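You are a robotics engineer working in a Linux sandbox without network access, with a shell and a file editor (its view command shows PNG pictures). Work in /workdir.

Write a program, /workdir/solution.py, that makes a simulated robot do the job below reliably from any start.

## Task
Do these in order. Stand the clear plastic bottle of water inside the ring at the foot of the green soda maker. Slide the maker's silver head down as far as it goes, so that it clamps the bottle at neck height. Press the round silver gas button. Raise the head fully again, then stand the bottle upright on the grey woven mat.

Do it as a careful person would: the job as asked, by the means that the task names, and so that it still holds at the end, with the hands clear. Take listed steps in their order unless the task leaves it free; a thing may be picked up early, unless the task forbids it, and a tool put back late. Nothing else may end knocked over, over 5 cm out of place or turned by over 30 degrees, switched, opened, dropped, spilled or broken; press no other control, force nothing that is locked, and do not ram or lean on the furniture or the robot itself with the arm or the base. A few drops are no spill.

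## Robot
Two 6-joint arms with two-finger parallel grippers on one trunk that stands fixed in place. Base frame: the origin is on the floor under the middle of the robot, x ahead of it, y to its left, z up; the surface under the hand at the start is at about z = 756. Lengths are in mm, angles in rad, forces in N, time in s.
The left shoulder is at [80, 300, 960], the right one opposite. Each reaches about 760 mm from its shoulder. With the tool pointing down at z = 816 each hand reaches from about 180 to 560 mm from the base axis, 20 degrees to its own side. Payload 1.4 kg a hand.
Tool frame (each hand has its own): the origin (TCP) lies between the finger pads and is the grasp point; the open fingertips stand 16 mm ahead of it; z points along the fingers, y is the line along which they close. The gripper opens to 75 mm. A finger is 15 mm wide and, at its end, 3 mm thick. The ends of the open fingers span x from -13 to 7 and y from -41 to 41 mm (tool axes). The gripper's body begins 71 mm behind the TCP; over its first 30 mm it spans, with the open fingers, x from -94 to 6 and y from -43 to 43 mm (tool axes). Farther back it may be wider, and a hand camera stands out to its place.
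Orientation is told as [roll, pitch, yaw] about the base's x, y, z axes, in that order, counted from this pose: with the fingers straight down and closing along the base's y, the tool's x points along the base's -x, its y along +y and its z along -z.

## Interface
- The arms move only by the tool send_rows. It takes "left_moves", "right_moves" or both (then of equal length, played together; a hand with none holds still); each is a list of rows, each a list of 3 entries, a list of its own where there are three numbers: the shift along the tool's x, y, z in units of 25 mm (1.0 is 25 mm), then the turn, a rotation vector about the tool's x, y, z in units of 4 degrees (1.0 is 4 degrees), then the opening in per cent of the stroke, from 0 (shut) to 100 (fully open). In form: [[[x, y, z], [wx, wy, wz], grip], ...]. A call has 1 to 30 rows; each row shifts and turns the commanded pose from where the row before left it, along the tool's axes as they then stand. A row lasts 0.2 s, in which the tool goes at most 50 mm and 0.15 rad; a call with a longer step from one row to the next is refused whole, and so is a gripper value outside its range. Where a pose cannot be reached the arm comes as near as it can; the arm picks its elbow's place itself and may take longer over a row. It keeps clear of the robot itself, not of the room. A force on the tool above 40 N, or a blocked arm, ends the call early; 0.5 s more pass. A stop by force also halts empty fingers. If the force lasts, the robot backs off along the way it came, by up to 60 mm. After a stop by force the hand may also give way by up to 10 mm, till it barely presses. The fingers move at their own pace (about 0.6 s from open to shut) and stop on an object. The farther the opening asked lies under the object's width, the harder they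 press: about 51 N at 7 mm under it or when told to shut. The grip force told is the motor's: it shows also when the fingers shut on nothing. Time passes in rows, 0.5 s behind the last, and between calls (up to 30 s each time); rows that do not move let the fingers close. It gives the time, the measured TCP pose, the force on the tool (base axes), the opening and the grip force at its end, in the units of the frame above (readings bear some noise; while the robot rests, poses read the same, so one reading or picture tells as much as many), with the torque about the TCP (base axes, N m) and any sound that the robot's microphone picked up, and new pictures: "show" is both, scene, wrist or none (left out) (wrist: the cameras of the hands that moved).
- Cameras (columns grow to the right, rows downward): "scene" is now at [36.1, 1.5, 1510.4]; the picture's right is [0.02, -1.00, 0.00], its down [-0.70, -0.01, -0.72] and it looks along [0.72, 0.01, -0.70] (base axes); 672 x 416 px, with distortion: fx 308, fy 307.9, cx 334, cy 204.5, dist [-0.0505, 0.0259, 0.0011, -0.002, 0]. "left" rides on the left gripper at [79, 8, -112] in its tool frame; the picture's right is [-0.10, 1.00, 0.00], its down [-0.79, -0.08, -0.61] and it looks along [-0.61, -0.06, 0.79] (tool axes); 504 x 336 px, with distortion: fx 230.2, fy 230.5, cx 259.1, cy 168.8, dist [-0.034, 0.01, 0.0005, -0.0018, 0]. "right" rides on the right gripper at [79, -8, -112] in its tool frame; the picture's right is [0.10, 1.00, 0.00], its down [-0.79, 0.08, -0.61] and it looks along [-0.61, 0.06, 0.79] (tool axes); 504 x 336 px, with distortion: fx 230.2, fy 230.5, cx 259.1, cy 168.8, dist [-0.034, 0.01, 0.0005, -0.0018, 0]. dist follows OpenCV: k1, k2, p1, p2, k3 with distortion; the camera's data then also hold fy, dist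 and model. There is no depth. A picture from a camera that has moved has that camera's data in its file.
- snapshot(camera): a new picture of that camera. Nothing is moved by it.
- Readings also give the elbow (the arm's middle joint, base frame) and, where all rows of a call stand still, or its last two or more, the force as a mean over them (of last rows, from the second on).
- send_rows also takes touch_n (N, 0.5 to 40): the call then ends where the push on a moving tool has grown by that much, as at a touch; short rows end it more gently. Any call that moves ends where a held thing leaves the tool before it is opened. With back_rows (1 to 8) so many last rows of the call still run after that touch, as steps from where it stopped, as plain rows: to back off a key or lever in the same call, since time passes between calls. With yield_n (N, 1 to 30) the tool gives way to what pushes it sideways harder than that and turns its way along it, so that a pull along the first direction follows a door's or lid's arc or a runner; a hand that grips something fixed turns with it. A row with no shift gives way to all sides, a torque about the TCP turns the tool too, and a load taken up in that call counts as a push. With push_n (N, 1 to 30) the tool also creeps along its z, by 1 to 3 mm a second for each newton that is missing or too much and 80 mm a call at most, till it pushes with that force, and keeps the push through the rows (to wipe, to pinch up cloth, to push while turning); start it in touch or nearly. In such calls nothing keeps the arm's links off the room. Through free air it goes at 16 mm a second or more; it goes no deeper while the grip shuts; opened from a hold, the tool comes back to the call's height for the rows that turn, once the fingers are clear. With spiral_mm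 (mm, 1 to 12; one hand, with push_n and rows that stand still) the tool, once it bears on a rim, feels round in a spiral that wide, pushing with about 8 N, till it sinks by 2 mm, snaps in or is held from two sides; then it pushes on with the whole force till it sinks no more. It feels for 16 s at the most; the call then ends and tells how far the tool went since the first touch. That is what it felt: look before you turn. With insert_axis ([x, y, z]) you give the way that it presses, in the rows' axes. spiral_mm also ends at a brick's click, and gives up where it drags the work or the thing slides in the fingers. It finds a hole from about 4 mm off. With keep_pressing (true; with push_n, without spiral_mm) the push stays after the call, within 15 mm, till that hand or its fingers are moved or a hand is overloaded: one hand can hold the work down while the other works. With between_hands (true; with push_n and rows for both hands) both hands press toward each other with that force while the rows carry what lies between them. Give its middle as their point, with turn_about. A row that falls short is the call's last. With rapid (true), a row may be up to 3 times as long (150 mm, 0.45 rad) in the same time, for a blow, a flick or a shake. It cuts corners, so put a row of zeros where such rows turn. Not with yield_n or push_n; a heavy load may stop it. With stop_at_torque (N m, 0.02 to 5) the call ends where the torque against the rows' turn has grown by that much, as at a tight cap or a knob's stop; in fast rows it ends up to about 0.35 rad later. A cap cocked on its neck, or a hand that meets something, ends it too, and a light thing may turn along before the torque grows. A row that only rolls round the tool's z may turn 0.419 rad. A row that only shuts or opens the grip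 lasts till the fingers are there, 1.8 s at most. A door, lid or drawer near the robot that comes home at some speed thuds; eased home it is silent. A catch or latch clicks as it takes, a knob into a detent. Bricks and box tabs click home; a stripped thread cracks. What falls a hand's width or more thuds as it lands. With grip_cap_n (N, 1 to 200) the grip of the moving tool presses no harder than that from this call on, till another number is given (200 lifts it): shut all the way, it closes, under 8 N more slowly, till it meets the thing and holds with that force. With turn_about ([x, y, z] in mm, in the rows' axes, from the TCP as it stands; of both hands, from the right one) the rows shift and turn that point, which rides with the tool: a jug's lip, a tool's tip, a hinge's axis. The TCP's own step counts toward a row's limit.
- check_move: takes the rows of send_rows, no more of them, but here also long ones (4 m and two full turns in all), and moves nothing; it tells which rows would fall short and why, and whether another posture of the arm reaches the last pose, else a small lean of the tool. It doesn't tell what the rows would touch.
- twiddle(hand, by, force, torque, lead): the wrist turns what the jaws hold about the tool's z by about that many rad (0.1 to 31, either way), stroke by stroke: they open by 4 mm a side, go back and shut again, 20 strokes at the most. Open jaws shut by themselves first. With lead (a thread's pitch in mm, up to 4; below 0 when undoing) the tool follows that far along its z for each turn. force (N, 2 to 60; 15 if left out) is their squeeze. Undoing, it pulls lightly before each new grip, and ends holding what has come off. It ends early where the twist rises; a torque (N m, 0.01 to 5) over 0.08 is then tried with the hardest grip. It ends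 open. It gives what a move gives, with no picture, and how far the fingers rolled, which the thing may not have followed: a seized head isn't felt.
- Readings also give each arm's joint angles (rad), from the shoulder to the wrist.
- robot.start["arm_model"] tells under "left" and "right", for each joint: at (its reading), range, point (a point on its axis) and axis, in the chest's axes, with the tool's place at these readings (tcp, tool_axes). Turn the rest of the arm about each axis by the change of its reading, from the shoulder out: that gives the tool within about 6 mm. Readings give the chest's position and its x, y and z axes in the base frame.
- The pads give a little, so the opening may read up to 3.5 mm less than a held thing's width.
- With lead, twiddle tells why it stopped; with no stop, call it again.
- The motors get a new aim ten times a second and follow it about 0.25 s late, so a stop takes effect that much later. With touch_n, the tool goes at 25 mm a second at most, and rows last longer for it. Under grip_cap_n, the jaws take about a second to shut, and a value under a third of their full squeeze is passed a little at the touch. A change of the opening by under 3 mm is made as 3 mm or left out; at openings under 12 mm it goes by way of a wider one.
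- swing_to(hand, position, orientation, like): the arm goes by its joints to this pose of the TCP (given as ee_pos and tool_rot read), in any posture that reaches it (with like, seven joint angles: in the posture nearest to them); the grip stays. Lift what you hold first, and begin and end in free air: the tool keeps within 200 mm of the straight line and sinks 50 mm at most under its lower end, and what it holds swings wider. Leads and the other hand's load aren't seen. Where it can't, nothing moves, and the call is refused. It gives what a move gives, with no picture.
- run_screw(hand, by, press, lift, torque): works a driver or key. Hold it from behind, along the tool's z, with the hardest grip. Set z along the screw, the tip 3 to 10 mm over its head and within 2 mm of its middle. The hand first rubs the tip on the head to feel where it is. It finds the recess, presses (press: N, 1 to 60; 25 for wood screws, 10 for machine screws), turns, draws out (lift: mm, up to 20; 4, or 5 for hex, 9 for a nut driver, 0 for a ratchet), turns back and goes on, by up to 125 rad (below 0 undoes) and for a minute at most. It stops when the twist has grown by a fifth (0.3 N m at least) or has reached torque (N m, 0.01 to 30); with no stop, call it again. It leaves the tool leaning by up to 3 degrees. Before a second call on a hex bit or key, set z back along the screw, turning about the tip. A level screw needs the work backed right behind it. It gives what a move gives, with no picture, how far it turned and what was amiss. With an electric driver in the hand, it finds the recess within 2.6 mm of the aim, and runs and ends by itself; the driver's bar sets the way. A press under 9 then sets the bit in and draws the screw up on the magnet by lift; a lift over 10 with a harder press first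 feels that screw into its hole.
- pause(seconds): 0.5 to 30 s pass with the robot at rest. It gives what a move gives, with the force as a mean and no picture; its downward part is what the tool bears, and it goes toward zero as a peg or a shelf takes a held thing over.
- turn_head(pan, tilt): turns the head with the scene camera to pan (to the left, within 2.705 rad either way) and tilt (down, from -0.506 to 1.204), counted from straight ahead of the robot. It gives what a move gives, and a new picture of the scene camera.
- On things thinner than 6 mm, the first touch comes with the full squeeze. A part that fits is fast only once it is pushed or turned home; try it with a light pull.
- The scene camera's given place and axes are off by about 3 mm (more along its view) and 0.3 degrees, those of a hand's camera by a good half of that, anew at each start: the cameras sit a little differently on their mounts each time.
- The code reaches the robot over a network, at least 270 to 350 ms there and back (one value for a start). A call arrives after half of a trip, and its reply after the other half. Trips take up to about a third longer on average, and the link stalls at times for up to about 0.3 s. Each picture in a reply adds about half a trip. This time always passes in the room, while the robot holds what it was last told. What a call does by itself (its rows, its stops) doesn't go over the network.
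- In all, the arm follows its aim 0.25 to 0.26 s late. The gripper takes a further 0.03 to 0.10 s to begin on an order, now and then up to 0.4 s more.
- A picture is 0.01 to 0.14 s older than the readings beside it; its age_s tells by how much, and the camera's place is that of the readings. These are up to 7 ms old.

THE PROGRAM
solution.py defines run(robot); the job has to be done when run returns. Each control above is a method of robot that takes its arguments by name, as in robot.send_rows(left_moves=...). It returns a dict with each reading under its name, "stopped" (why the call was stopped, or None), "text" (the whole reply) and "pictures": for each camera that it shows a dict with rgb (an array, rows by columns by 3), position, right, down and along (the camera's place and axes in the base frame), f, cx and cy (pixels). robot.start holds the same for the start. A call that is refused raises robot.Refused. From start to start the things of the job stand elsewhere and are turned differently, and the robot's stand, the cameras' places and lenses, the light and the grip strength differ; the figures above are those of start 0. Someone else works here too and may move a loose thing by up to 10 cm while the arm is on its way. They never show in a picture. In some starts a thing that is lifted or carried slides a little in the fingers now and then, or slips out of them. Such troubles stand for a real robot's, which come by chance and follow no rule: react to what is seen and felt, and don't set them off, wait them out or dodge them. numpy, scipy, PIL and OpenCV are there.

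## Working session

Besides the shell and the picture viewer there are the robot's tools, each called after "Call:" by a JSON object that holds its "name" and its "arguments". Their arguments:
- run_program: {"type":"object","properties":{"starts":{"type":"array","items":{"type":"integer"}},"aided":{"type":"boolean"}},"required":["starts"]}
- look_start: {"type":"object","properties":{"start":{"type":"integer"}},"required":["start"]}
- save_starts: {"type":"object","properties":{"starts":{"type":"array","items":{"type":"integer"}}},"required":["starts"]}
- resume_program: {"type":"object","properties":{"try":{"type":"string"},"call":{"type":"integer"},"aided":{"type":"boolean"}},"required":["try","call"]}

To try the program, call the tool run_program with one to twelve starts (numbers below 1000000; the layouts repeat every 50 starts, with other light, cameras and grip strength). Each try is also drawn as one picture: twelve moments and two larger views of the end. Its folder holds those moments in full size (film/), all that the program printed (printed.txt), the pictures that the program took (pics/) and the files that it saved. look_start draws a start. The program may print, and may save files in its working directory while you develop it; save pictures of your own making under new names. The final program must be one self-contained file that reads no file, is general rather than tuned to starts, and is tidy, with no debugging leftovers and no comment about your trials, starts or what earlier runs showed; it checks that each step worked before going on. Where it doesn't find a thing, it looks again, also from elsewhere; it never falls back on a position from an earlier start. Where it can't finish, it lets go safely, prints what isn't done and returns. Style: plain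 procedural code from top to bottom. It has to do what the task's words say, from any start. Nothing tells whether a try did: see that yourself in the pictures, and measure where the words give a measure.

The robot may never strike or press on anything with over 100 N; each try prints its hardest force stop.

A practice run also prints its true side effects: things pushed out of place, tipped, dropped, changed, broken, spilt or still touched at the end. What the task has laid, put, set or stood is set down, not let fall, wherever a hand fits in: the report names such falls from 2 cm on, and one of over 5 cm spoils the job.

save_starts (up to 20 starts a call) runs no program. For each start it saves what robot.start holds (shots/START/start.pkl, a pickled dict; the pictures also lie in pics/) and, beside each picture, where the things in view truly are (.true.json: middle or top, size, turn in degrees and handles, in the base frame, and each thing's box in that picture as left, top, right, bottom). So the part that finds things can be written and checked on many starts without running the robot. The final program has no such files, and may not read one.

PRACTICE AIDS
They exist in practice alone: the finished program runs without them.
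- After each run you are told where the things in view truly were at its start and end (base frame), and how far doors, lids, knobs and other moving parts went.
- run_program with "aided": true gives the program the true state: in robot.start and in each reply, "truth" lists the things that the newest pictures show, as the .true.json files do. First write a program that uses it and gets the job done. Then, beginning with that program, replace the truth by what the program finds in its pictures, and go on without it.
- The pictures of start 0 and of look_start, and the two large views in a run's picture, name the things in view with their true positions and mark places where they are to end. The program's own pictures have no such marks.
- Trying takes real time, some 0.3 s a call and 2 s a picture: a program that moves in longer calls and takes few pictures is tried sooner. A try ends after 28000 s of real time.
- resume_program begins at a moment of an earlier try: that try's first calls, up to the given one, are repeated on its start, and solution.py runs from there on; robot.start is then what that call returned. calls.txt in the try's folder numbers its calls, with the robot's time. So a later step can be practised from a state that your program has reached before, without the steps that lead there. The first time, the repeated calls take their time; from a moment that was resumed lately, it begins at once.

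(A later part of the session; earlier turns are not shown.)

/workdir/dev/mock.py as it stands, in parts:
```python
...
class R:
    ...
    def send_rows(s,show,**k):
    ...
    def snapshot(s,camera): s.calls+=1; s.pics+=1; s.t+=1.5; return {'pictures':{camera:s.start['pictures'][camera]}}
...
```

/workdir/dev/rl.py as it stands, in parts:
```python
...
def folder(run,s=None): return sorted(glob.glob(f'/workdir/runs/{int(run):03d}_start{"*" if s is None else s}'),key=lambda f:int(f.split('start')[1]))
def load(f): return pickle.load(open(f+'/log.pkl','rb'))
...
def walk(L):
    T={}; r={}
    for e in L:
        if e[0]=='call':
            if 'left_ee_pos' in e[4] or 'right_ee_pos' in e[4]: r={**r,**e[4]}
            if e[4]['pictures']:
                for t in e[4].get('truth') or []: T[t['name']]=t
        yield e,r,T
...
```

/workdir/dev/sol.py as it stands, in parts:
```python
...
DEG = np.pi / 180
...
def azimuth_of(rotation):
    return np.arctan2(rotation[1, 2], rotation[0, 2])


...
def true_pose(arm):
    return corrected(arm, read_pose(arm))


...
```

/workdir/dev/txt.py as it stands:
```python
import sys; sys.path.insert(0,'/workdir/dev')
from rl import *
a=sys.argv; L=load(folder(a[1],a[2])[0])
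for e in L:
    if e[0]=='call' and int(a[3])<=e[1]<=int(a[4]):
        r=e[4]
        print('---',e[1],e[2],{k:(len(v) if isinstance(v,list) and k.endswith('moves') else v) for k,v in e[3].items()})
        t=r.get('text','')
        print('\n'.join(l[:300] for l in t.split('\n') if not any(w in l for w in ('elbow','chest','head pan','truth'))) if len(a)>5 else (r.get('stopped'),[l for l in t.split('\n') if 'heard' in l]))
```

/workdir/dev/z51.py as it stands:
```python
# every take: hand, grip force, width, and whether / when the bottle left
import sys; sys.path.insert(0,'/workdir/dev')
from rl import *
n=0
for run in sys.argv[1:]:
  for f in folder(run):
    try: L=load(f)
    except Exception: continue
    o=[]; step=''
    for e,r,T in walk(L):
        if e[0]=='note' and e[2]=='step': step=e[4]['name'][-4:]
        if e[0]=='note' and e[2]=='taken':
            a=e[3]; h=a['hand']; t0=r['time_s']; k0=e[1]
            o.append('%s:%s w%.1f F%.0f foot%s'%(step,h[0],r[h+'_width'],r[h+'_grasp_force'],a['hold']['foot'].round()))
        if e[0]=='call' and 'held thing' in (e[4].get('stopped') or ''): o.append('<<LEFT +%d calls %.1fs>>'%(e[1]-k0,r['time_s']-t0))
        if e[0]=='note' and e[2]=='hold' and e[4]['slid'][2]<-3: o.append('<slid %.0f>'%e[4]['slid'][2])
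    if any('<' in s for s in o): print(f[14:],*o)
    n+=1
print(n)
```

Call:
{"name": "run_program", "arguments": {"starts": [36,17,34,35,37,38], "aided": true}}

```text
start 36: the program ran to its end; ended at 403 s after 224 calls; force stops 0; side effects: none; picture: runs/045_start36/film.png
truly, at the start (base frame, mm): soda bottle middle [425.0, -369.0, 869.0], turned 96.0 degrees; soda maker bottle seat top [512.0, -120.0, 777.0], turned -90.0 degrees; soda maker head middle [525.0, -120.0, 1084.0], slid to 0.8 (shut 0.0, open 58.0); soda maker gas button middle [630.0, -120.0, 1151.0], slid to -0.0 (shut 0.0, open 3.0); woven table mat middle [505.0, 210.0, 758.0], its own corners [[665.0, 452.0, 758.0], [334.0, 438.0, 760.0], [351.0, -23.0, 758.0], [682.0, -9.0, 759.0]], 100% lying open; soda maker middle [565.0, -120.0, 952.0], turned -90.0 degrees
truly, at the end (base frame, mm): soda bottle middle [509.0, 208.0, 870.0], turned 164.0 degrees; soda maker bottle seat top [511.0, -120.0, 777.0], turned -90.0 degrees; soda maker head middle [524.0, -120.0, 1084.0], slid to 0.1 (shut 0.0, open 58.0); soda maker gas button middle [629.0, -120.0, 1151.0], slid to -0.0 (shut 0.0, open 3.0); woven table mat middle [505.0, 210.0, 758.0], its own corners [[665.0, 452.0, 758.0], [334.0, 438.0, 760.0], [351.0, -23.0, 758.0], [682.0, -9.0, 759.0]], 100% lying open
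truly, parts that move: soda maker head slides from 0 (shut) to 58 (open) mm: 0.8 at the start, -0 to 0.8 on the way, 0.1 at the end; soda maker gas button slides from 0 (shut) to 3 (open) mm: -0 at the start, -0 to -0 on the way, -0 at the end
dropped in 28 mm 27 deg ([505.0, -134.0, 893.0], 8, [774.0, 1012.0])
Trouble, trying to stand the bottle in the ring: emulated slip
Trouble, trying to stand the bottle in the ring: the bottle has left the fingers
Trouble, trying to stand the bottle on the mat: the bottle has left the fingers
dropped out 14 mm 24 deg ([507.0, -117.0, 889.0], 0, [777.0, 1002.0])
Trouble, trying to stand the bottle on the mat: emulated slip
Done: the water is fizzed and the bottle stands on the mat.

start 17: the program ran to its end; ended at 287 s after 149 calls; force stops 0; side effects: none; picture: runs/045_start17/film.png
truly, at the start (base frame, mm): soda bottle middle [448.0, 69.0, 869.0], turned -93.0 degrees; soda maker bottle seat top [412.0, 313.0, 777.0], turned -45.0 degrees; soda maker head middle [421.0, 322.0, 1084.0], slid to 0.8 (shut 0.0, open 58.0); soda maker gas button middle [495.0, 396.0, 1151.0], slid to -0.0 (shut 0.0, open 3.0); woven table mat middle [174.0, 541.0, 758.0], its own corners [[116.0, 825.0, 758.0], [-109.0, 581.0, 760.0], [229.0, 267.0, 758.0], [453.0, 511.0, 759.0]], 100% lying open; soda maker middle [449.0, 350.0, 952.0], turned -45.0 degrees
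truly, at the end (base frame, mm): soda bottle middle [327.0, 498.0, 870.0], turned -75.0 degrees; soda maker bottle seat top [413.0, 310.0, 777.0], turned -44.0 degrees; soda maker head middle [422.0, 319.0, 1084.0], slid to 0.5 (shut 0.0, open 58.0); soda maker gas button middle [495.0, 395.0, 1151.0], slid to -0.0 (shut 0.0, open 3.0); woven table mat middle [174.0, 541.0, 758.0], its own corners [[116.0, 825.0, 758.0], [-109.0, 581.0, 760.0], [229.0, 267.0, 758.0], [453.0, 511.0, 759.0]], 100% lying open; soda maker middle [450.0, 348.0, 952.0], turned -44.0 degrees
truly, parts that move: soda maker head slides from 0 (shut) to 58 (open) mm: 0.8 at the start, 0.5 to 0.8 on the way, 0.5 at the end; soda maker gas button slides from 0 (shut) to 3 (open) mm: -0 at the start, -0 to -0 on the way, -0 at the end
dropped in 22 mm -28 deg ([409.0, 316.0, 889.0], 0, [777.0, 1002.0])
Trouble, trying to stand the bottle in the ring: emulated slip
Trouble, drawing the left hand back: the arm can't fold that far
Trouble, drawing the left hand back: the arm can't fold that far
dropped out 25 mm -31 deg ([404.0, 321.0, 893.0], 6, [775.0, 1010.0])
Trouble, trying to stand the bottle on the mat: emulated slip
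Trouble, trying to stand the bottle on the mat: the bottle has left the fingers
Done: the water is fizzed and the bottle stands on the mat.

start 34: the program ran to its end; ended at 475 s after 253 calls; force stops 0; side effects: none; picture: runs/045_start34/film.png
truly, at the start (base frame, mm): soda bottle middle [466.0, -304.0, 869.0], turned -104.0 degrees; soda maker bottle seat top [562.0, -70.0, 777.0], turned -90.0 degrees; soda maker head middle [575.0, -70.0, 1084.0], slid to 0.8 (shut 0.0, open 58.0); soda maker gas button middle [680.0, -70.0, 1151.0], slid to -0.0 (shut 0.0, open 3.0); woven table mat middle [555.0, 260.0, 758.0], its own corners [[715.0, 502.0, 758.0], [384.0, 488.0, 760.0], [401.0, 27.0, 758.0], [732.0, 41.0, 759.0]], 100% lying open; soda maker middle [615.0, -70.0, 952.0], turned -90.0 degrees
truly, at the end (base frame, mm): soda bottle middle [540.0, 261.0, 870.0], turned -27.0 degrees; soda maker bottle seat top [558.0, -70.0, 777.0], turned -89.0 degrees; soda maker head middle [571.0, -70.0, 1084.0], slid to 0.2 (shut 0.0, open 58.0); soda maker gas button middle [676.0, -68.0, 1151.0], slid to -0.0 (shut 0.0, open 3.0); woven table mat middle [555.0, 260.0, 758.0], its own corners [[715.0, 502.0, 758.0], [384.0, 488.0, 760.0], [401.0, 27.0, 758.0], [732.0, 41.0, 759.0]], 100% lying open
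truly, parts that move: soda maker head slides from 0 (shut) to 58 (open) mm: 0.8 at the start, 0 to 0.8 on the way, 0.2 at the end; soda maker gas button slides from 0 (shut) to 3 (open) mm: -0 at the start, -0 to -0 on the way, -0 at the end
dropped in 35 mm 1 deg ([552.0, -84.0, 894.0], 9, [774.0, 1014.0])
Trouble, trying to stand the bottle in the ring: emulated slip
Trouble, trying to stand the bottle on the mat: the bottle has left the fingers
Trouble, trying to stand the bottle on the mat: the bottle has left the fingers
Trouble, trying to stand the bottle on the mat: the bottle has left the fingers
dropped out 35 mm -9 deg ([553.0, -37.0, 895.0], 1, [781.0, 1008.0])
Trouble, trying to stand the bottle on the mat: emulated slip
Done: the water is fizzed and the bottle stands on the mat.

start 35: the program ran to its end; ended at 293 s after 169 calls; force stops 0; side effects: none; picture: runs/045_start35/film.png
truly, at the start (base frame, mm): soda bottle middle [407.0, -280.0, 869.0], turned 167.0 degrees; soda maker bottle seat top [512.0, -70.0, 777.0], turned -90.0 degrees; soda maker head middle [525.0, -70.0, 1084.0], slid to 0.8 (shut 0.0, open 58.0); soda maker gas button middle [630.0, -70.0, 1151.0], slid to -0.0 (shut 0.0, open 3.0); woven table mat middle [505.0, 260.0, 758.0], its own corners [[665.0, 502.0, 758.0], [334.0, 488.0, 760.0], [351.0, 27.0, 758.0], [682.0, 41.0, 759.0]], 100% lying open; soda maker middle [565.0, -70.0, 952.0], turned -90.0 degrees
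truly, at the end (base frame, mm): soda bottle middle [467.0, 262.0, 870.0], turned -123.0 degrees; soda maker bottle seat top [512.0, -70.0, 777.0], turned -90.0 degrees; soda maker head middle [525.0, -70.0, 1084.0], slid to 0.1 (shut 0.0, open 58.0); soda maker gas button middle [630.0, -70.0, 1151.0], slid to -0.0 (shut 0.0, open 3.0); woven table mat middle [505.0, 260.0, 758.0], its own corners [[665.0, 502.0, 758.0], [334.0, 488.0, 760.0], [351.0, 27.0, 758.0], [682.0, 41.0, 759.0]], 100% lying open
truly, parts that move: soda maker head slides from 0 (shut) to 58 (open) mm: 0.8 at the start, 0 to 0.8 on the way, 0.1 at the end; soda maker gas button slides from 0 (shut) to 3 (open) mm: -0 at the start, -0 to -0 on the way, -0 at the end
dropped in 23 mm 4 deg ([508.0, -75.0, 892.0], 5, [775.0, 1009.0])
Trouble, trying to stand the bottle in the ring: emulated slip
dropped out 24 mm 6 deg ([507.0, -64.0, 892.0], 6, [775.0, 1010.0])
Trouble, trying to stand the bottle on the mat: emulated slip
Done: the water is fizzed and the bottle stands on the mat.

start 37: the program ran to its end; ended at 325 s after 185 calls; force stops 0; side effects: none; picture: runs/045_start37/film.png
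truly, at the start (base frame, mm): soda bottle middle [498.0, -225.0, 869.0], turned -180.0 degrees; soda maker bottle seat top [512.0, -20.0, 777.0], turned -90.0 degrees; soda maker head middle [525.0, -20.0, 1084.0], slid to 0.8 (shut 0.0, open 58.0); soda maker gas button middle [630.0, -20.0, 1151.0], slid to -0.0 (shut 0.0, open 3.0); woven table mat middle [505.0, 310.0, 758.0], its own corners [[665.0, 552.0, 758.0], [334.0, 538.0, 760.0], [351.0, 77.0, 758.0], [682.0, 91.0, 759.0]], 100% lying open; soda maker middle [565.0, -20.0, 952.0], turned -90.0 degrees
truly, at the end (base frame, mm): soda bottle middle [494.0, 309.0, 870.0], turned -129.0 degrees; soda maker bottle seat top [511.0, -22.0, 777.0], turned -89.0 degrees; soda maker head middle [524.0, -22.0, 1084.0], slid to 0.1 (shut 0.0, open 58.0); soda maker gas button middle [629.0, -20.0, 1151.0], slid to -0.0 (shut 0.0, open 3.0); woven table mat middle [505.0, 310.0, 758.0], its own corners [[665.0, 552.0, 758.0], [334.0, 538.0, 760.0], [351.0, 77.0, 758.0], [682.0, 91.0, 759.0]], 100% lying open
truly, parts that move: soda maker head slides from 0 (shut) to 58 (open) mm: 0.8 at the start, 0 to 0.8 on the way, 0.1 at the end; soda maker gas button slides from 0 (shut) to 3 (open) mm: -0 at the start, -0 to -0 on the way, -0 at the end
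dropped in 16 mm -21 deg ([505.0, -25.0, 892.0], 6, [775.0, 1010.0])
Trouble, trying to stand the bottle in the ring: emulated slip
Trouble, trying to stand the bottle on the mat: the bottle has left the fingers
dropped out 36 mm 3 deg ([504.0, -5.0, 893.0], 9, [775.0, 1012.0])
Trouble, trying to stand the bottle on the mat: emulated slip
Done: the water is fizzed and the bottle stands on the mat.

start 38: the program ran to its end; ended at 385 s after 178 calls; force stops 0; side effects: soda bottle tipped; spilled 240 ml or g; soda bottle was dropped, not set down; something was spilt; soda bottle was let fall 7 cm into its place; picture: runs/045_start38/film.png
truly, at the start (base frame, mm): soda bottle middle [442.0, -316.0, 869.0], turned -37.0 degrees; soda maker bottle seat top [562.0, -70.0, 777.0], turned -90.0 degrees; soda maker head middle [575.0, -70.0, 1084.0], slid to 0.8 (shut 0.0, open 58.0); soda maker gas button middle [680.0, -70.0, 1151.0], slid to -0.0 (shut 0.0, open 3.0); woven table mat middle [555.0, 260.0, 758.0], its own corners [[715.0, 502.0, 758.0], [384.0, 488.0, 760.0], [401.0, 27.0, 758.0], [732.0, 41.0, 759.0]], 100% lying open
truly, at the end (base frame, mm): soda bottle middle [500.0, 148.0, 797.0], turned 15.0 degrees; soda maker bottle seat top [562.0, -70.0, 777.0], turned -90.0 degrees; soda maker head middle [575.0, -70.0, 1084.0], slid to 0.6 (shut 0.0, open 58.0); woven table mat middle [555.0, 260.0, 758.0], its own corners [[715.0, 502.0, 758.0], [384.0, 488.0, 758.0], [400.0, 28.0, 758.0], [731.0, 41.0, 759.0]], 100% lying open
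truly, parts that move: soda maker head slides from 0 (shut) to 58 (open) mm: 0.8 at the start, 0.6 to 0.8 on the way, 0.6 at the end; soda maker gas button slides from 0 (shut) to 3 (open) mm: -0 at the start, -0 to -0 on the way, -0 at the end
dropped in 36 mm 11 deg ([555.0, -86.0, 894.0], 10, [774.0, 1013.0])
Trouble, trying to stand the bottle in the ring: emulated slip
dropped out 41 mm 17 deg ([500.0, 148.0, 797.0], 90, [744.0, 851.0])
Trouble, trying to stand the bottle on the mat: emulated slip
Trouble, trying to stand the bottle on the mat: the bottle is nowhere in sight
Trouble, trying to stand the bottle on the mat: the bottle is nowhere in sight
Trouble, trying to stand the bottle on the mat: the bottle is nowhere in sight
Trouble, trying to stand the bottle on the mat: the bottle is nowhere in sight
Not done: stand the bottle on the mat
```

```bash
cd /workdir/dev; python z51.py 45 2>&1 | cut -c1-250; python rl.py 45 34 - 2>&1 | cut -c1-230 | sed -n '40,120p'
```

```text
045_start17 ring:l w43.8 F56 foot[211.  -0.   2.]  mat:l w43.0 F56 foot[210.  -0.  11.]  mat:l w43.5 F56 foot[208.   0. -18.] <<LEFT +1 calls 2.7s>>  mat:l w43.8 F56 foot[208.   0. -17.] <slid -4>
045_start34 ring:r w43.2 F56 foot[210.  -0.  -5.] ring:r w42.5 F56 foot[206.   0. -49.]  mat:l w42.8 F56 foot[210.   0. -12.] <<LEFT +1 calls 3.1s>>  mat:l w42.8 F56 foot[209.   0. -11.] <<LEFT +1 calls 3.2s>>  mat:l w43.5 F56 foot[213.  -0. -13.] <<
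045_start35 ring:r w42.7 F54 foot[210.  -0.   4.] ring:r w42.8 F54 foot[209.   0. -31.]  mat:l w42.8 F54 foot[212.  -0. -13.] <slid -5>  mat:l w43.4 F54 foot[209.  -0. -33.]
045_start36 ring:r w43.0 F58 foot[210.  -0.  -5.] ring:r w43.5 F57 foot[206.  -0. -43.] <<LEFT +2 calls 4.9s>> ring:r w43.0 F57 foot[211.  -0. -12.]  mat:l w43.5 F57 foot[209.   0. -11.] <<LEFT +1 calls 2.7s>>  mat:l w42.9 F57 foot[213.  -0. -13.]  m
045_start37 ring:r w43.2 F50 foot[212.   0. -13.] <slid -6> ring:r w42.8 F51 foot[209.   0. -33.]  mat:l w42.8 F50 foot[209.  -0. -12.] <<LEFT +1 calls 2.7s>>  mat:l w43.2 F50 foot[211.   0. -11.]  mat:l w42.4 F50 foot[207.  -0. -47.] <slid -6>
045_start38 ring:r w43.7 F56 foot[213.   0.   9.] ring:r w43.7 F56 foot[204.  -0. -50.]  mat:l w42.8 F56 foot[210.   0. -11.] <slid -3>
6
89 161s ring R [565. -75. 985.] maker=[563.8 -66. ]/-0.1/0 score=0.48 seen=[562.  -66.7 778. ] axis=ax[-0.9 -0.6] held=([565.2 -65.1 772.9] ax[-0.8 -2. ]) bscore=0.49 |TRUE b-s [-1. -4.] tilt 1 z 777.0
94 170s maker maker=[564.1 -65.8]/-0.2/0 score=0.58 drop=1.25 |TRUE [561.0, -66.0, 777.0] -1.0 0.6
95 170s seated foot=[562.1 -67.3 776.5] axis=ax[0.7 0. ] score=0.51 maker=[564.1 -65.8]/-0.2/0 |TRUE b-s [-1. -3.] tilt 0 z 777.0
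96 170s sight R [ 504. -160.  994.] sh [-6. -2.  5.] tn [-2.5 -5.9 -0. ] score=0.39 bscore=0 ok=True
96 170s step name=slide the head down
96 170s step name=press the gas button
96 170s step name=raise the head
96 170s step name=stand the bottle on the mat
102 185s maker maker=[563.8 -65.6]/-0.2/0 score=0.57 drop=1.50 |TRUE [561.0, -66.0, 777.0] -1.0 0.6
103 187s bottle foot=[563.1 -67.2 776.5] score=0.50 |TRUE b-s [-1. -3.] tilt 0 z 777.0
103 187s plan L [ 327.  576. 1303.] cost=2.13 rest=[]
106 194s sight L [ 456.   21. 1140.] sh [-15.  -5.  13.] tn [-3.5 -2.2  0. ] score=0.49 bscore=0 ok=True
106 194s plan L [ 456.   21. 1140.] cost=2.29 rest=[]
109 200s bottle foot=[562.9 -67.2 776.5] score=0.51 |TRUE b-s [-1. -3.] tilt 0 z 777.0
111 204s sight L [538.  58. 984.] sh [-19.   9.   9.] tn [-0.1 -1.1 -1.6] score=0.48 bscore=0 ok=True
113 206s sight L [540.  46. 986.] sh [-21.  11.   9.] tn [ 0.4 -1.1 -1.4] score=0.48 bscore=0 ok=True
114 206s bottle foot=[562.9 -67.2 776.5] score=0.51 |TRUE b-s [-1. -3.] tilt 0 z 777.0
116 210s sight L [562. -44. 987.] sh [-15.  10.   8.] tn [-0.2 -2.2 -4.4] score=0.39 bscore=0.53 ok=True
119 216s taken L [563. -64. 988.] |TRUE b-s [-1. -3.] tilt 0 z 777.0
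120 219s trouble text=the bottle has left the fingers
128 233s step name=stand the bottle on the mat
131 239s maker maker=[563.6 -65.7]/-0.0/0 score=0.58 drop=0.79 |TRUE [561.0, -66.0, 777.0] -1.0 0.0
132 241s bottle foot=[560.1 -66.  776.5] score=0.50 |TRUE b-s [-5. -1.] tilt 0 z 777.0
132 241s plan L [ 311.  586. 1309.] cost=3.15 rest=[]
135 248s sight L [ 471.   13. 1128.] sh [-13.  -2.  12.] tn [-5.  -2.  -0.3] score=0.52 bscore=0 ok=True
135 248s plan L [ 471.   13. 1128.] cost=2.52 rest=[]
138 254s bottle foot=[560.  -66.1 776.5] score=0.51 |TRUE b-s [-5. -1.] tilt 0 z 777.0
140 258s sight L [534.  56. 985.] sh [-20.   8.  10.] tn [-0.1 -1.  -1. ] score=0.45 bscore=0 ok=True
141 258s bottle foot=[559.9 -66.  776.5] score=0.50 |TRUE b-s [-5. -1.] tilt 0 z 777.0
143 261s sight L [561. -38. 985.] sh [-14.  10.   6.] tn [-0.7 -2.2 -4.1] score=0.36 bscore=0.54 ok=True
146 267s taken L [560. -63. 986.] |TRUE b-s [-5. -1.] tilt 0 z 777.0
147 271s trouble text=the bottle has left the fingers
155 285s step name=stand the bottle on the mat
158 290s maker maker=[562.1 -67.4]/0.7/0 score=0.58 drop=1.38 |TRUE [561.0, -66.0, 777.0] -1.0 0.0
159 293s bottle foot=[560.  -68.8 776.5] score=0.51 |TRUE b-s [-4. -4.] tilt 0 z 777.0
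159 293s plan L [ 312.  586. 1307.] cost=3.33 rest=[]
162 300s sight L [ 469.   11. 1129.] sh [-13.  -3.  11.] tn [-4.4 -2.4 -0.3] score=0.46 bscore=0 ok=True
162 300s plan L [ 469.   11. 1129.] cost=2.48 rest=[]
165 306s bottle foot=[560.  -68.7 776.5] score=0.51 |TRUE b-s [-4. -4.] tilt 0 z 777.0
167 310s sight L [533.  54. 985.] sh [-19.   9.   9.] tn [-0.3 -1.2 -1.6] score=0.46 bscore=0 ok=True
168 310s bottle foot=[560.  -68.7 776.5] score=0.51 |TRUE b-s [-4. -4.] tilt 0 z 777.0
170 314s sight L [559. -45. 989.] sh [-15.   9.   8.] tn [-0.8 -2.2 -3.7] score=0.37 bscore=0.52 ok=True
172 319s taken L [559. -66. 987.] |TRUE b-s [-4. -4.] tilt 0 z 777.0
173 322s trouble text=the bottle has left the fingers
181 336s step name=stand the bottle on the mat
184 342s maker maker=[561.  -68.8]/1.5/0 score=0.58 drop=0.92 |TRUE [561.0, -66.0, 777.0] -1.0 0.0
185 344s bottle foot=[558.7 -68.  776.5] score=0.45 |TRUE b-s [-7. -3.] tilt 1 z 777.0
185 344s plan L [ 312.  585. 1308.] cost=3.29 rest=[]
188 351s sight L [ 467.   10. 1128.] sh [-14.  -2.  12.] tn [-4.6 -2.2 -0.3] score=0.49 bscore=0 ok=True
188 351s plan L [ 467.   10. 1128.] cost=2.66 rest=[]
191 358s bottle foot=[558.6 -67.9 776.5] score=0.47 |TRUE b-s [-7. -3.] tilt 1 z 777.0
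193 361s sight L [540.  56. 984.] sh [-19.   8.   8.] tn [-0.5 -1.4 -1.4] score=0.48 bscore=0 ok=True
194 361s bottle foot=[558.6 -67.9 776.5] score=0.46 |TRUE b-s [-7. -3.] tilt 1 z 777.0
196 365s sight L [558. -41. 989.] sh [-15.  10.   6.] tn [-1.  -2.6 -1.9] score=0.38 bscore=0.54 ok=True
199 371s taken L [558. -65. 989.] |TRUE b-s [-7. -3.] tilt 1 z 777.0
202 376s hold L [ 556.  -45. 1005.] slid=[ 0.4  1.3 -2.5] turned=[ 0.4 -0.4  0. ] score=0.47 |TRUE b-s [-13.   7.] tilt 5 z 787.0
205 381s trouble text=emulated slip
212 394s step name=stand the bottle on the mat
215 399s maker maker=[561.1 -68.5]/1.6/0 score=0.48 drop=1.12 |TRUE [558.0, -70.0, 777.0] 1.0 0.1
216 402s bottle foot=[558.7 -33.3 776.5] score=0.55 |TRUE b-s [-6. 36.] tilt 0 z 782.0
216 402s plan L [ 310.  585. 1309.] cost=2.59 rest=[]
219 409s sight L [ 467.    7. 1131.] sh [-14.  -2.  11.] tn [-4.4 -2.3 -0.4] score=0.45 bscore=0 ok=True
219 409s plan L [ 467.    7. 1131.] cost=1.73 rest=[]
222 415s bottle foot=[558.7 -33.4 776.5] score=0.57 |TRUE b-s [-6. 36.] tilt 0 z 782.0
224 419s sight L [533.  82. 989.] sh [-15.   3.  11.] tn [-0.8 -2.2 -2.2] score=0.46 bscore=0 ok=True
225 419s bottle foot=[558.7 -33.3 776.5] score=0.57 |TRUE b-s [-6. 36.] tilt 0 z 782.0
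227 423s sight L [557.   0. 978.] sh [-12.  13.  -1.] tn [-2.7 -2.7 -3.9] score=0.36 bscore=0.49 ok=True
229 425s sight L [553. -10. 985.] sh [-12.  12.  -1.] tn [-2.8 -2.5 -4. ] score=0.32 bscore=0.48 ok=True
231 430s taken L [558. -31. 989.] |TRUE b-s [-6. 36.] tilt 0 z 782.0
235 437s hold L [ 554.  -12. 1006.] slid=[ 0.8 -2.3  2.3] turned=[-0.4 -0.2  0. ] score=0.46 |TRUE b-s [-12.  44.] tilt 4 z 793.0
239 446s hold L [529. 106. 987.] slid=[ 0.7 -2.5  3.5] turned=[-0.7  0.   0. ] score=0.36 |TRUE b-s [-39. 172.] tilt 0 z 779.0
239 446s spot L [529. 106. 987.] spot=[556.  268.  759.5] azimuth=-33.70
241 451s hold L [551. 270. 983.] slid=[ 2.  -1.3  2.9] turned=[-0.3 -0.5  0. ] score=0.32 |TRUE b-s [-13. 330.] tilt 1 z 779.0
244 458s down L [550. 271. 960.]
252 472s bottle foot=[543.8 266.6 756.5] score=0.23 |TRUE b-s [-18. 331.] tilt 0 z 758.0
253 475s mat foot=[543.8 266.6 756.5] woven=1.00 |TRUE b-s [-18. 331.] tilt 0 z 758.0
```

```bash
cd /workdir/dev; python txt.py 45 34 118 121 v | cut -c1-600; python rl.py 45 34 play 117 122 | cut -c1-250;  python rl.py 45 34 play 145 148 | cut -c1-250; python rl.py 45 34 play 171 174 | cut -c1-250; python rl.py 45 34 play 198 202 | cut -c1-250; cat z51.py
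```

```text
--- 118 send_rows {'left_moves': 2, 'show': 'none'}
time_s: 214.0
left_ee_pos: [578.4, -74.2, 979.3]
left_tool_rot: [-2.529, -1.499, 1.206]
left_ft_force: [-2.6, 1.5, -3.0]
left_torque: [0.04, -0.01, 0.01]
left_width: 75.1
left_grasp_force: 0.1
left_joint angles: [0.414, 0.899, 0.0, 1.4, -0.822, 0.663, 0.117]
right_ee_pos: [326.8, -576.4, 1303.7]
right_tool_rot: [-2.765, -1.55, 1.96]
right_ft_force: [-0.3, 1.0, -1.6]
right_torque: [-0.07, 0.02, -0.06]
right_width: 75.1
right_grasp_force: 0.0
right_joint angles: [-0.799, -0.349, 0.0, 1.597, 0.304, 1.576, -0.009]
left joints allow a turn about the tool's z of: [2.094, -1.92]
--- 119 send_rows {'left_moves': 3, 'show': 'none'}
time_s: 215.8
left_ee_pos: [578.9, -73.9, 980.1]
left_tool_rot: [-2.594, -1.505, 1.27]
left_ft_force: [0.7, -0.8, 0.4]
left_mean force: [0.56, -0.11, -0.55]
left_torque: [-0.03, -0.09, -0.03]
left_width: 42.8
left_grasp_force: 55.9
left_joint angles: [0.414, 0.895, 0.0, 1.4, -0.817, 0.665, 0.106]
right_ee_pos: [326.8, -576.4, 1303.7]
right_tool_rot: [-2.77, -1.55, 1.966]
right_ft_force: [-0.9, 1.0, -1.0]
right_mean force: [-0.01, 0.75, -1.18]
right_torque: [-0.07, 0.02, -0.08]
right_width: 75.1
right_grasp_force: 0.0
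right_joint angles: [-0.799, -0.349, 0.0, 1.595, 0.304, 1.576, -0.009]
left joints allow a turn about the tool's z of: [2.094, -1.92]
--- 120 send_rows {'left_moves': 10, 'show': 'none'}
time_s: 218.9
left_ee_pos: [570.1, -56.5, 1016.1]
left_tool_rot: [3.113, -1.398, 1.827]
left_ft_force: [-0.6, -0.7, -0.2]
left_torque: [0.03, 0.09, -0.02]
left_width: 0.0
left_grasp_force: 43.3
left_joint angles: [0.382, 0.848, 0.0, 1.482, -1.054, 0.632, 0.236]
right_ee_pos: [326.9, -576.3, 1303.8]
right_tool_rot: [-2.742, -1.548, 1.937]
right_ft_force: [1.1, -0.6, -0.7]
right_torque: [-0.04, -0.02, -0.01]
right_width: 75.1
right_grasp_force: 0.1
right_joint angles: [-0.799, -0.349, 0.0, 1.595, 0.302, 1.578, -0.009]
left joints allow a turn about the tool's z of: [2.269, -1.745]
stopped in row 9 (left hand): the held thing left the tool; the commanded pose is now the measured one
--- 121 send_rows {'left_moves': 2, 'show': 'none'}
time_s: 220.2
left_ee_pos: [570.1, -56.5, 1016.2]
left_tool_rot: [3.11, -1.398, 1.831]
left_ft_force: [-0.6, -0.3, 0.5]
left_mean force: [-0.52, 0.33, 0.14]
left_torque: [0.07, 0.07, -0.04]
left_width: 0.0
left_grasp_force: 43.0
left_joint angles: [0.382, 0.848, 0.0, 1.482, -1.056, 0.634, 0.236]
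right_ee_pos: [326.9, -576.3, 1303.8]
right_tool_rot: [-2.747, -1.548, 1.943]
right_ft_force: [0.2, -0.1, -1.3]
right_mean force: [0.27, 0.15, -0.4]
right_torque: [0.01, -0.01, -0.01]
right_width: 75.1
right_grasp_force: 0.1
right_joint angles: [-0.799, -0.349, 0.0, 1.595, 0.302, 1.576, -0.009]
left joints allow a turn about the tool's z of: [2.269, -1.745]
117 213s play L [562. -65. 985.] dp [-0.8 -0.8 -2.3] dR [ 0.   0.1 -0.4] ld0.0 F [-0.6, 0.9, -1.9] w 75.1 
118 214s play L [563. -64. 987.] dp [ 0.4 -0.1 -0.6] dR [-0.  -0.  -0.2] ld0.0 F [-2.6, 1.5, -3.0] w 75.1 
119 216s play L [563. -64. 988.] dp [0.9 0.2 0.2] dR [0.1 0.1 0.2] ld0.0 F [0.7, -0.8, 0.4] w 42.8 
120 219s play L [ 555.  -47. 1024.] dp [-4.7 -0.9 17.9] dR [ 1.4 -1.4  2.2] ld6.2 F [-0.6, -0.7, -0.2] w 0.0 stopped in row 9 (left hand): the held t
121 220s play L [ 555.  -47. 1024.] dp [-0.   0.   0.1] dR [-0.1  0.   0. ] ld0.0 F [-0.6, -0.3, 0.5] w 0.0 
122 222s play L [ 555.  -47. 1026.] dp [0.5 0.  2.5] dR [-0.1 -0.6  1. ] ld0.0 F [0.4, -0.2, -0.5] w 75.1 
145 266s play L [560. -63. 986.] dp [ 0.   0.2 -1.4] dR [ 0.2  0.1 -0.1] ld0.0 F [-0.3, -0.2, -2.7] w 75.1 
146 267s play L [560. -63. 986.] dp [ 0.1  0.1 -1.2] dR [ 0.2  0.1 -0. ] ld0.0 F [-0.9, 0.2, -0.3] w 42.8 
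147 271s play L [ 553.  -42. 1026.] dp [-3.6  1.8 21.4] dR [ 1.1 -1.6  2.4] ld6.2 F [-0.1, 0.5, 0.8] w 0.0 stopped in row 10 (left hand): the held 
148 272s play L [ 553.  -42. 1027.] dp [-0.   0.   0.2] dR [-0.1  0.   0. ] ld0.0 F [0.2, 0.5, -0.5] w 0.0 
171 317s play L [559. -66. 990.] dp [-0.9  0.2  2.2] dR [ 0.5 -0.3  0.4] ld0.0 F [-5.4, 2.5, 0.5] w 74.8 
172 319s play L [559. -66. 987.] dp [-0.4 -0.2 -0.1] dR [0.2 0.1 0.3] ld0.0 F [-4.5, 3.2, 0.3] w 43.5 
173 322s play L [ 551.  -48. 1026.] dp [-5.3 -0.5 17.8] dR [ 1.8 -1.2  1.9] ld6.2 F [-0.4, -0.1, -0.1] w 0.0 stopped in row 9 (left hand): the held t
174 323s play L [ 551.  -48. 1027.] dp [ 0.  -0.   0.4] dR [-0.2 -0.1  0.1] ld0.0 F [-0.3, -0.6, -0.1] w 0.0 
198 369s play L [559. -65. 988.] dp [0.2 0.1 0.9] dR [ 0.1  0.2 -0.1] ld0.0 F [-5.4, 2.4, 0.6] w 75.1 
199 371s play L [558. -65. 989.] dp [-0.1 -0.3  1.1] dR [ 0.2  0.1 -0.2] ld0.0 F [-4.9, 2.3, 0.9] w 43.9 
200 374s play L [ 556.  -45. 1002.] dp [ 0.1  0.7 -5.4] dR [-0.   0.6 -0.5] ld6.2 F [4.5, -3.4, -7.2] w 43.9 
201 376s play L [ 556.  -45. 1005.] dp [-0.6  0.6 -2.2] dR [ 0.   0.1 -0.5] ld6.2 F [6.7, -1.9, -8.0] w 43.9 
# every take: hand, grip force, width, and whether / when the bottle left
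import sys; sys.path.insert(0,'/workdir/dev')
from rl import *
n=0
for run in sys.argv[1:]:
  for f in folder(run):
    try: L=load(f)
    except Exception: continue
    o=[]; step=''
    for e,r,T in walk(L):
        if e[0]=='note' and e[2]=='step': step=e[4]['name'][-4:]
        if e[0]=='note' and e[2]=='taken':
            a=e[3]; h=a['hand']; t0=r['time_s']; k0=e[1]
            o.append('%s:%s w%.1f F%.0f foot%s'%(step,h[0],r[h+'_width'],r[h+'_grasp_force'],a['hold']['foot'].round()))
        if e[0]=='call' and 'held thing' in (e[4].get('stopped') or ''): o.append('<<LEFT +%d calls %.1fs>>'%(e[1]-k0,r['time_s']-t0))
        if e[0]=='note' and e[2]=='hold' and e[4]['slid'][2]<-3: o.append('<slid %.0f>'%e[4]['slid'][2])
    if any('<' in s for s in o): print(f[14:],*o)
    n+=1
print(n)
```

```bash
cd /workdir/dev; cat > z83.py <<'E'
from rl import *
import sys,collections
C=collections.Counter()
for run in sys.argv[1:]:
  for f in folder(run):
    try: L=load(f)
    except Exception: continue
    o=[]; step=''; cur=None; T0={}
    for e,r,T in walk(L):
        if e[0]=='note' and e[2]=='step': step=e[4]['name'][-4:]
        if e[0]=='note' and e[2]=='maker': mk=e[4]['maker']
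        if e[0]=='note' and e[2]=='taken':
            a=dict(e[3],reply=r); h=a['hand']; t0=r['time_s']; k0=e[1]
            p,R=sol.true_pose(a); ring=np.linalg.norm((p-mk['seat'])[:2])<50
            cur=('ring' if ring else 'table'); C[cur,'takes']+=1
            desc='%s:%s w%.1f F%.0f az%.0f foot%s'%(cur,h[0],r[h+'_width'],r[h+'_grasp_force'],sol.azimuth_of(R)/DEG,a['hold']['foot'].round())
        if e[0]=='call' and 'held thing' in (e[4].get('stopped') or ''):
            first=e[1]-k0<=1
            C[cur,'lost at lift' if first else 'lost later']+=1
            print(f[14:],desc,'+%d calls %.1fs'%(e[1]-k0,r['time_s']-t0),e[4]['stopped'][:20])
print(sorted(C.items()))
E
python z83.py $(seq 25 45)
```

```text
026_start108 table:r w43.1 F56 az41 foot[211.   0.  10.] +2 calls 4.1s stopped in row 1 (ri
026_start113 table:r w42.8 F58 az41 foot[210.   0.   2.] +5 calls 8.7s stopped in row 7 (ri
026_start113 table:r w43.5 F58 az46 foot[210.  -0.   5.] +16 calls 21.8s stopped in row 8 (ri
027_start117 table:l w43.5 F56 az0 foot[210.  -0.   4.] +1 calls 3.0s stopped in row 7 (le
027_start122 ring:l w43.1 F54 az-79 foot[212.   0. -12.] +1 calls 3.7s stopped in row 7 (le
027_start123 ring:r w42.8 F60 az60 foot[212.   0. -13.] +4 calls 6.2s stopped in row 6 (ri
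028_start417 ring:l w42.8 F56 az-16 foot[210.  -0.  11.] +2 calls 3.8s stopped in row 1 (le
030_start115 ring:l w42.9 F57 az-79 foot[211.   0. -11.] +1 calls 3.7s stopped in row 7 (le
030_start134 ring:l w43.0 F56 az-79 foot[211.   0. -11.] +6 calls 8.4s stopped in row 5 (le
031_start39 table:r w42.9 F60 az50 foot[211.   0.  -6.] +1 calls 2.8s stopped in row 8 (ri
031_start46 table:r w43.3 F51 az40 foot[211.  -0.   3.] +5 calls 9.9s stopped in row 6 (ri
031_start123 ring:l w42.8 F60 az-84 foot[212.  -0. -11.] +5 calls 8.0s stopped in row 5 (le
033_start101 ring:l w42.7 F51 az-84 foot[213.  -0. -13.] +2 calls 5.3s stopped in row 5 (le
033_start179 ring:l w42.9 F51 az-85 foot[212.  -0. -11.] +2 calls 5.8s stopped in row 5 (le
033_start179 ring:l w43.7 F51 az4 foot[212.   0. -13.] +1 calls 4.0s stopped in row 10 (l
036_start7302 table:r w43.5 F57 az55 foot[213.   0.   2.] +1 calls 2.3s stopped in row 9 (ri
038_start39 table:r w42.9 F60 az50 foot[211.  -0.  -6.] +5 calls 10.6s stopped in row 7 (ri
040_start430018 ring:l w42.9 F50 az-80 foot[211.  -0. -12.] +1 calls 2.9s stopped in row 9 (le
041_start580018 ring:l w42.9 F50 az-80 foot[212.   0. -13.] +1 calls 2.2s stopped in row 7 (le
042_start680003 ring:l w44.0 F51 az-74 foot[211.   0. -11.] +1 calls 3.0s stopped in row 9 (le
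042_start690004 table:r w43.2 F55 az40 foot[210.   0.  -2.] +1 calls 2.7s stopped in row 10 (r
042_start690004 ring:l w43.0 F55 az-85 foot[212.  -0. -12.] +1 calls 2.7s stopped in row 10 (l
043_start770016 table:r w42.9 F57 az46 foot[211.   0.   4.] +4 calls 8.6s stopped in row 7 (ri
043_start850028 table:r w43.0 F53 az36 foot[210.  -0.   3.] +4 calls 9.0s stopped in row 10 (r
043_start870031 ring:l w43.6 F58 az-85 foot[212.  -0. -13.] +5 calls 10.0s stopped in row 7 (le
045_start17 ring:l w43.5 F56 az-17 foot[208.   0. -18.] +1 calls 2.7s stopped in row 7 (le
045_start34 ring:l w42.8 F56 az-80 foot[210.   0. -12.] +1 calls 3.1s stopped in row 9 (le
045_start34 ring:l w42.8 F56 az-80 foot[209.   0. -11.] +1 calls 3.2s stopped in row 10 (l
045_start34 ring:l w43.5 F56 az-79 foot[213.  -0. -13.] +1 calls 2.9s stopped in row 9 (le
045_start36 ring:r w43.5 F57 az46 foot[206.  -0. -43.] +2 calls 4.9s stopped in row 5 (ri
045_start36 ring:l w43.5 F57 az-90 foot[209.   0. -11.] +1 calls 2.7s stopped in row 8 (le
045_start37 ring:l w42.8 F50 az-69 foot[209.  -0. -12.] +1 calls 2.7s stopped in row 8 (le
[(('ring', 'lost at lift'), 13), (('ring', 'lost later'), 8), (('ring', 'takes'), 178), (('table', 'lost at lift'), 4), (('table', 'lost later'), 7), (('table', 'takes'), 196)]
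```

```bash
cd /workdir/dev; grep -n "^1[12][0-9]\b" ../runs/045_start34/calls.txt | sed -n '8,14p' | cut -c1-200; cat > mkprobe.py <<'E'
from rl import *
run,s,k=sys.argv[1:4]
L=load(folder(run,s)[0])
e=[e for e in L if e[0]=='call' and e[1]==int(k)][0]
print(e[2], e[3].keys() if isinstance(e[3],dict) else e[3])
E
python mkprobe.py 45 34 120; cat ../src/z_dbg.py
```

```text
117:117 212.7 s send_rows
118:118 214.0 s send_rows
119:119 215.8 s send_rows
120:120 218.9 s send_rows
121:121 220.2 s send_rows
122:122 222.0 s send_rows
123:123 223.7 s send_rows
send_rows dict_keys(['left_moves', 'show'])


import pickle, copy, time, traceback
LOG = []
CALL = [0]
ROBOT = []


def note(tag, arm, shot=False, **more):
    if shot:
        ROBOT[0].snapshot(camera="scene")
    state = arm and {k: copy.deepcopy(v) for k, v in arm.items() if k not in ("robot", "reply")}
    LOG.append(("note", CALL[0], tag, state, copy.deepcopy(more)))


class Spy:
    def __init__(self, robot):
        self.r, self.start, self.Refused = robot, robot.start, robot.Refused
        self.keep("start", {}, robot.start)

    def keep(self, name, args, reply):
        slim = dict(reply, pictures={k: {a: b for a, b in v.items() if a != "rgb"} for k, v in (reply.get("pictures") or {}).items()})
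        LOG.append(("call", CALL[0], name, args, slim))

    def __getattr__(self, name):
        def call(**args):
            CALL[0] += 1
            t0, c0 = time.time(), time.process_time()
            reply = getattr(self.r, name)(**args)
            self.keep(name, args, dict(reply, wall=(t0, time.time(), c0)))
            return reply
        return call


real_run = run


def run(robot):
    ROBOT.append(Spy(robot))
    try:
        real_run(ROBOT[0])
    finally:
        pickle.dump(LOG, open("log.pkl", "wb"))
```

```bash
cd /workdir/dev; cat > mkprobe.py <<'E'
from rl import *
run,s,k=sys.argv[1:4]
L=load(folder(run,s)[0])
e=[e for e in L if e[0]=='call' and e[1]==int(k)][0]
rows=e[3]['left_moves']
open('/workdir/solution.py','w').write(f'''
ROWS={rows!r}
def run(robot):
    def tell(tag,r):
        s=robot.snapshot(camera="scene"); robot.snapshot(camera="left")
        T={{t["name"]:t for t in s["truth"]}}
        b=T["soda bottle"]
        print(tag,r["time_s"],r["left_ee_pos"],r["left_ft_force"],r["left_width"],r["stopped"],"|",b["centre"],b["tilt"],b["foot_top_z"],T["soda maker head"].get("now"))
    tell("start",robot.start)
    for i in range(0,len(ROWS)):
        r=robot.send_rows(left_moves=ROWS[i:i+1],show="none")
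        tell(i,r)
        if r["stopped"]: break
''')
for r in rows: print(np.array(r[0])*25,np.array(r[1])*4,r[2])
E
python mkprobe.py 45 34 120
```

```text
[-5.7 -0.7 -4.7] [ 0.2 -1.4  0.6] 0
[-10.7   0.5  -1.4] [ 0.  -1.6  1.1] 0
[-10.7   0.6  -1.3] [ 0.  -1.6  1.1] 0
[-10.7   0.6  -1.2] [ 0.  -1.6  1.1] 0
[-10.6   0.7  -1.1] [-0.  -1.6  1.1] 0
[-10.6   0.7  -1. ] [-0.  -1.6  1.1] 0
[-10.6   0.8  -0.9] [-0.  -1.6  1. ] 0
[0. 0. 0.] [0. 0. 0.] 0
[0. 0. 0.] [0. 0. 0.] 0
[ 6.3  0.3 -1. ] [-0.1  0.5 -0.6] 0
```

Call:
{"name": "resume_program", "arguments": {"try": "045_start34", "call": 119, "aided": true}}

```text
start 34: the program ran to its end; ended at 231 s after 20 calls; force stops 0; side effects: none; picture: runs/046_start34/film.png
truly, at the start (base frame, mm): soda bottle middle [466.0, -304.0, 869.0], turned -104.0 degrees; soda maker bottle seat top [562.0, -70.0, 777.0], turned -90.0 degrees; soda maker head middle [575.0, -70.0, 1084.0], slid to 0.8 (shut 0.0, open 58.0); soda maker gas button middle [680.0, -70.0, 1151.0], slid to -0.0 (shut 0.0, open 3.0); woven table mat middle [555.0, 260.0, 758.0], its own corners [[715.0, 502.0, 758.0], [384.0, 488.0, 760.0], [401.0, 27.0, 758.0], [732.0, 41.0, 759.0]], 100% lying open; soda maker middle [615.0, -70.0, 952.0], turned -90.0 degrees
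truly, at the end (base frame, mm): soda bottle middle [557.0, -67.0, 889.0], turned -76.0 degrees; soda maker head middle [574.0, -67.0, 1084.0], slid to 0.3 (shut 0.0, open 58.0); soda maker gas button middle [679.0, -69.0, 1151.0], slid to -0.0 (shut 0.0, open 3.0); woven table mat middle [555.0, 260.0, 758.0], its own corners [[715.0, 502.0, 758.0], [384.0, 488.0, 760.0], [401.0, 27.0, 758.0], [732.0, 41.0, 759.0]], 100% lying open; soda maker middle [614.0, -67.0, 952.0], turned -91.0 degrees
truly, parts that move: soda maker head slides from 0 (shut) to 58 (open) mm: 0.8 at the start, 0.3 to 0.8 on the way, 0.3 at the end; soda maker gas button slides from 0 (shut) to 3 (open) mm: -0 at the start, -0 to -0 on the way, -0 at the end
start 215.8 [578.8, -74.0, 980.0] [1.3, -0.7, 0.3] 42.8 None | [560.0, -68.0, 890.0] 0 [777.0, 1002.0] 0.6
0 218.1 [578.5, -70.9, 980.6] [5.6, -3.4, 0.0] 42.8 None | [560.0, -67.0, 890.0] 1 [777.0, 1003.0] 0.6
1 220.2 [578.1, -67.8, 981.2] [6.8, -4.3, -1.8] 42.8 None | [559.0, -66.0, 890.0] 1 [777.0, 1004.0] 0.6
2 222.5 [577.8, -64.8, 981.5] [7.2, -3.8, -0.9] 42.8 None | [558.0, -64.0, 890.0] 2 [777.0, 1004.0] 0.6
3 224.6 [577.3, -62.5, 982.4] [6.5, -3.5, -3.3] 42.8 None | [556.0, -62.0, 891.0] 2 [776.0, 1005.0] 0.6
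4 226.8 [576.2, -60.5, 1008.7] [2.2, -2.2, -5.0] 43.5 None | [557.0, -67.0, 889.0] 0 [777.0, 1002.0] 0.3
5 229.2 [573.4, -60.5, 1013.4] [0.3, -0.7, 0.4] 0.0 stopped in row 1 (left hand): the held thing left the tool; the commanded pose is now the measured one | [557.0, -67.0, 889.0] 0 [777.0, 1002.0] 0.3
```

```bash
cd /workdir; python - <<'E'
s=open('solution.py').read()
import re
rows=[[[-10.5/25,0,0.0],[0,-0.9/4,0.55/4],0]]*8
s=re.sub(r'ROWS=.*','ROWS='+repr(rows),s)
open('solution.py','w').write(s)
E
```

```text
(no output)
```

Call:
{"name": "resume_program", "arguments": {"try": "045_start34", "call": 119, "aided": true}}

```text
start 34: the program ran to its end; ended at 235 s after 26 calls; force stops 0; side effects: soda bottle is still touched; soda head is still touched; picture: runs/047_start34/film.png
truly, at the start (base frame, mm): soda bottle middle [466.0, -304.0, 869.0], turned -104.0 degrees; soda maker bottle seat top [562.0, -70.0, 777.0], turned -90.0 degrees; soda maker head middle [575.0, -70.0, 1084.0], slid to 0.8 (shut 0.0, open 58.0); soda maker gas button middle [680.0, -70.0, 1151.0], slid to -0.0 (shut 0.0, open 3.0); woven table mat middle [555.0, 260.0, 758.0], its own corners [[715.0, 502.0, 758.0], [384.0, 488.0, 760.0], [401.0, 27.0, 758.0], [732.0, 41.0, 759.0]], 100% lying open; soda maker middle [615.0, -70.0, 952.0], turned -90.0 degrees
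truly, at the end (base frame, mm): soda bottle middle [548.0, -66.0, 909.0], turned -79.0 degrees; soda maker head middle [574.0, -67.0, 1084.0], slid to 0.5 (shut 0.0, open 58.0); soda maker gas button middle [679.0, -69.0, 1151.0], slid to -0.0 (shut 0.0, open 3.0); woven table mat middle [555.0, 260.0, 758.0], its own corners [[715.0, 502.0, 758.0], [384.0, 488.0, 760.0], [401.0, 27.0, 758.0], [732.0, 41.0, 759.0]], 100% lying open; soda maker middle [614.0, -67.0, 952.0], turned -91.0 degrees
truly, parts that move: soda maker head slides from 0 (shut) to 58 (open) mm: 0.8 at the start, 0.5 to 0.8 on the way, 0.5 at the end; soda maker gas button slides from 0 (shut) to 3 (open) mm: -0 at the start, -0 to -0 on the way, -0 at the end
start 215.8 [578.8, -74.0, 980.0] [1.3, -0.7, 0.3] 42.8 None | [560.0, -68.0, 890.0] 0 [777.0, 1002.0] 0.6
0 218.1 [579.2, -73.5, 980.5] [0.4, -0.1, -1.4] 42.8 None | [560.0, -68.0, 890.0] 0 [777.0, 1002.0] 0.6
1 220.2 [579.3, -72.5, 981.0] [9.6, -4.9, -4.3] 42.8 None | [560.0, -68.0, 890.0] 0 [777.0, 1002.0] 0.6
2 222.4 [579.2, -71.4, 981.5] [6.8, -3.7, -5.6] 42.8 None | [559.0, -68.0, 890.0] 1 [777.0, 1003.0] 0.6
3 224.6 [579.7, -70.6, 982.3] [3.3, -1.7, -4.7] 42.8 None | [557.0, -67.0, 890.0] 2 [777.0, 1004.0] 0.6
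4 226.7 [578.4, -69.8, 985.0] [9.4, -4.2, -7.8] 42.8 None | [554.0, -66.0, 893.0] 3 [778.0, 1007.0] 0.6
5 228.9 [577.0, -69.2, 987.5] [6.2, -2.2, -7.9] 42.8 None | [551.0, -66.0, 895.0] 4 [780.0, 1010.0] 0.6
6 231.0 [576.2, -68.2, 998.8] [7.2, -4.3, -8.4] 42.8 None | [550.0, -66.0, 906.0] 3 [791.0, 1021.0] 0.6
7 233.3 [575.3, -67.1, 1001.4] [-0.7, -0.2, -8.5] 42.8 None | [548.0, -66.0, 909.0] 4 [794.0, 1025.0] 0.5
```

```bash
cd /workdir; ls runs/046_start34/pics runs/047_start34/pics | head -50; python - <<'E'
import cv2,glob,numpy as np
rows=[]
for run,idx in (('046',[0,3,4,5]),('047',[0,4,5,6])):
    fs=sorted(glob.glob(f'/workdir/runs/{run}_start34/pics/*_left.png'))
    print(fs)
    rows.append(np.hstack([cv2.imread(fs[-len(fs)+i]) for i in idx]))
cv2.imwrite('/workdir/v/a.png',np.vstack(rows))
E
```

```text
runs/046_start34/pics:
150_scene.json
150_scene.png
151_left.json
151_left.png
153_scene.json
153_scene.png
154_left.json
154_left.png
156_scene.json
156_scene.png
157_left.json
157_left.png
159_scene.json
159_scene.png
160_left.json
160_left.png
162_scene.json
162_scene.png
163_left.json
163_left.png
165_scene.json
165_scene.png
166_left.json
166_left.png
168_scene.json
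168_scene.png
169_left.json
169_left.png

runs/047_start34/pics:
150_scene.json
150_scene.png
151_left.json
151_left.png
153_scene.json
153_scene.png
154_left.json
154_left.png
156_scene.json
156_scene.png
157_left.json
157_left.png
159_scene.json
159_scene.png
160_left.json
160_left.png
162_scene.json
162_scene.png
163_left.json
['/workdir/runs/046_start34/pics/151_left.png', '/workdir/runs/046_start34/pics/154_left.png', '/workdir/runs/046_start34/pics/157_left.png', '/workdir/runs/046_start34/pics/160_left.png', '/workdir/runs/046_start34/pics/163_left.png', '/workdir/runs/046_start34/pics/166_left.png', '/workdir/runs/046_start34/pics/169_left.png']
['/workdir/runs/047_start34/pics/151_left.png', '/workdir/runs/047_start34/pics/154_left.png', '/workdir/runs/047_start34/pics/157_left.png', '/workdir/runs/047_start34/pics/160_left.png', '/workdir/runs/047_start34/pics/163_left.png', '/workdir/runs/047_start34/pics/166_left.png', '/workdir/runs/047_start34/pics/169_left.png', '/workdir/runs/047_start34/pics/172_left.png', '/workdir/runs/047_start34/pics/175_left.png']
```

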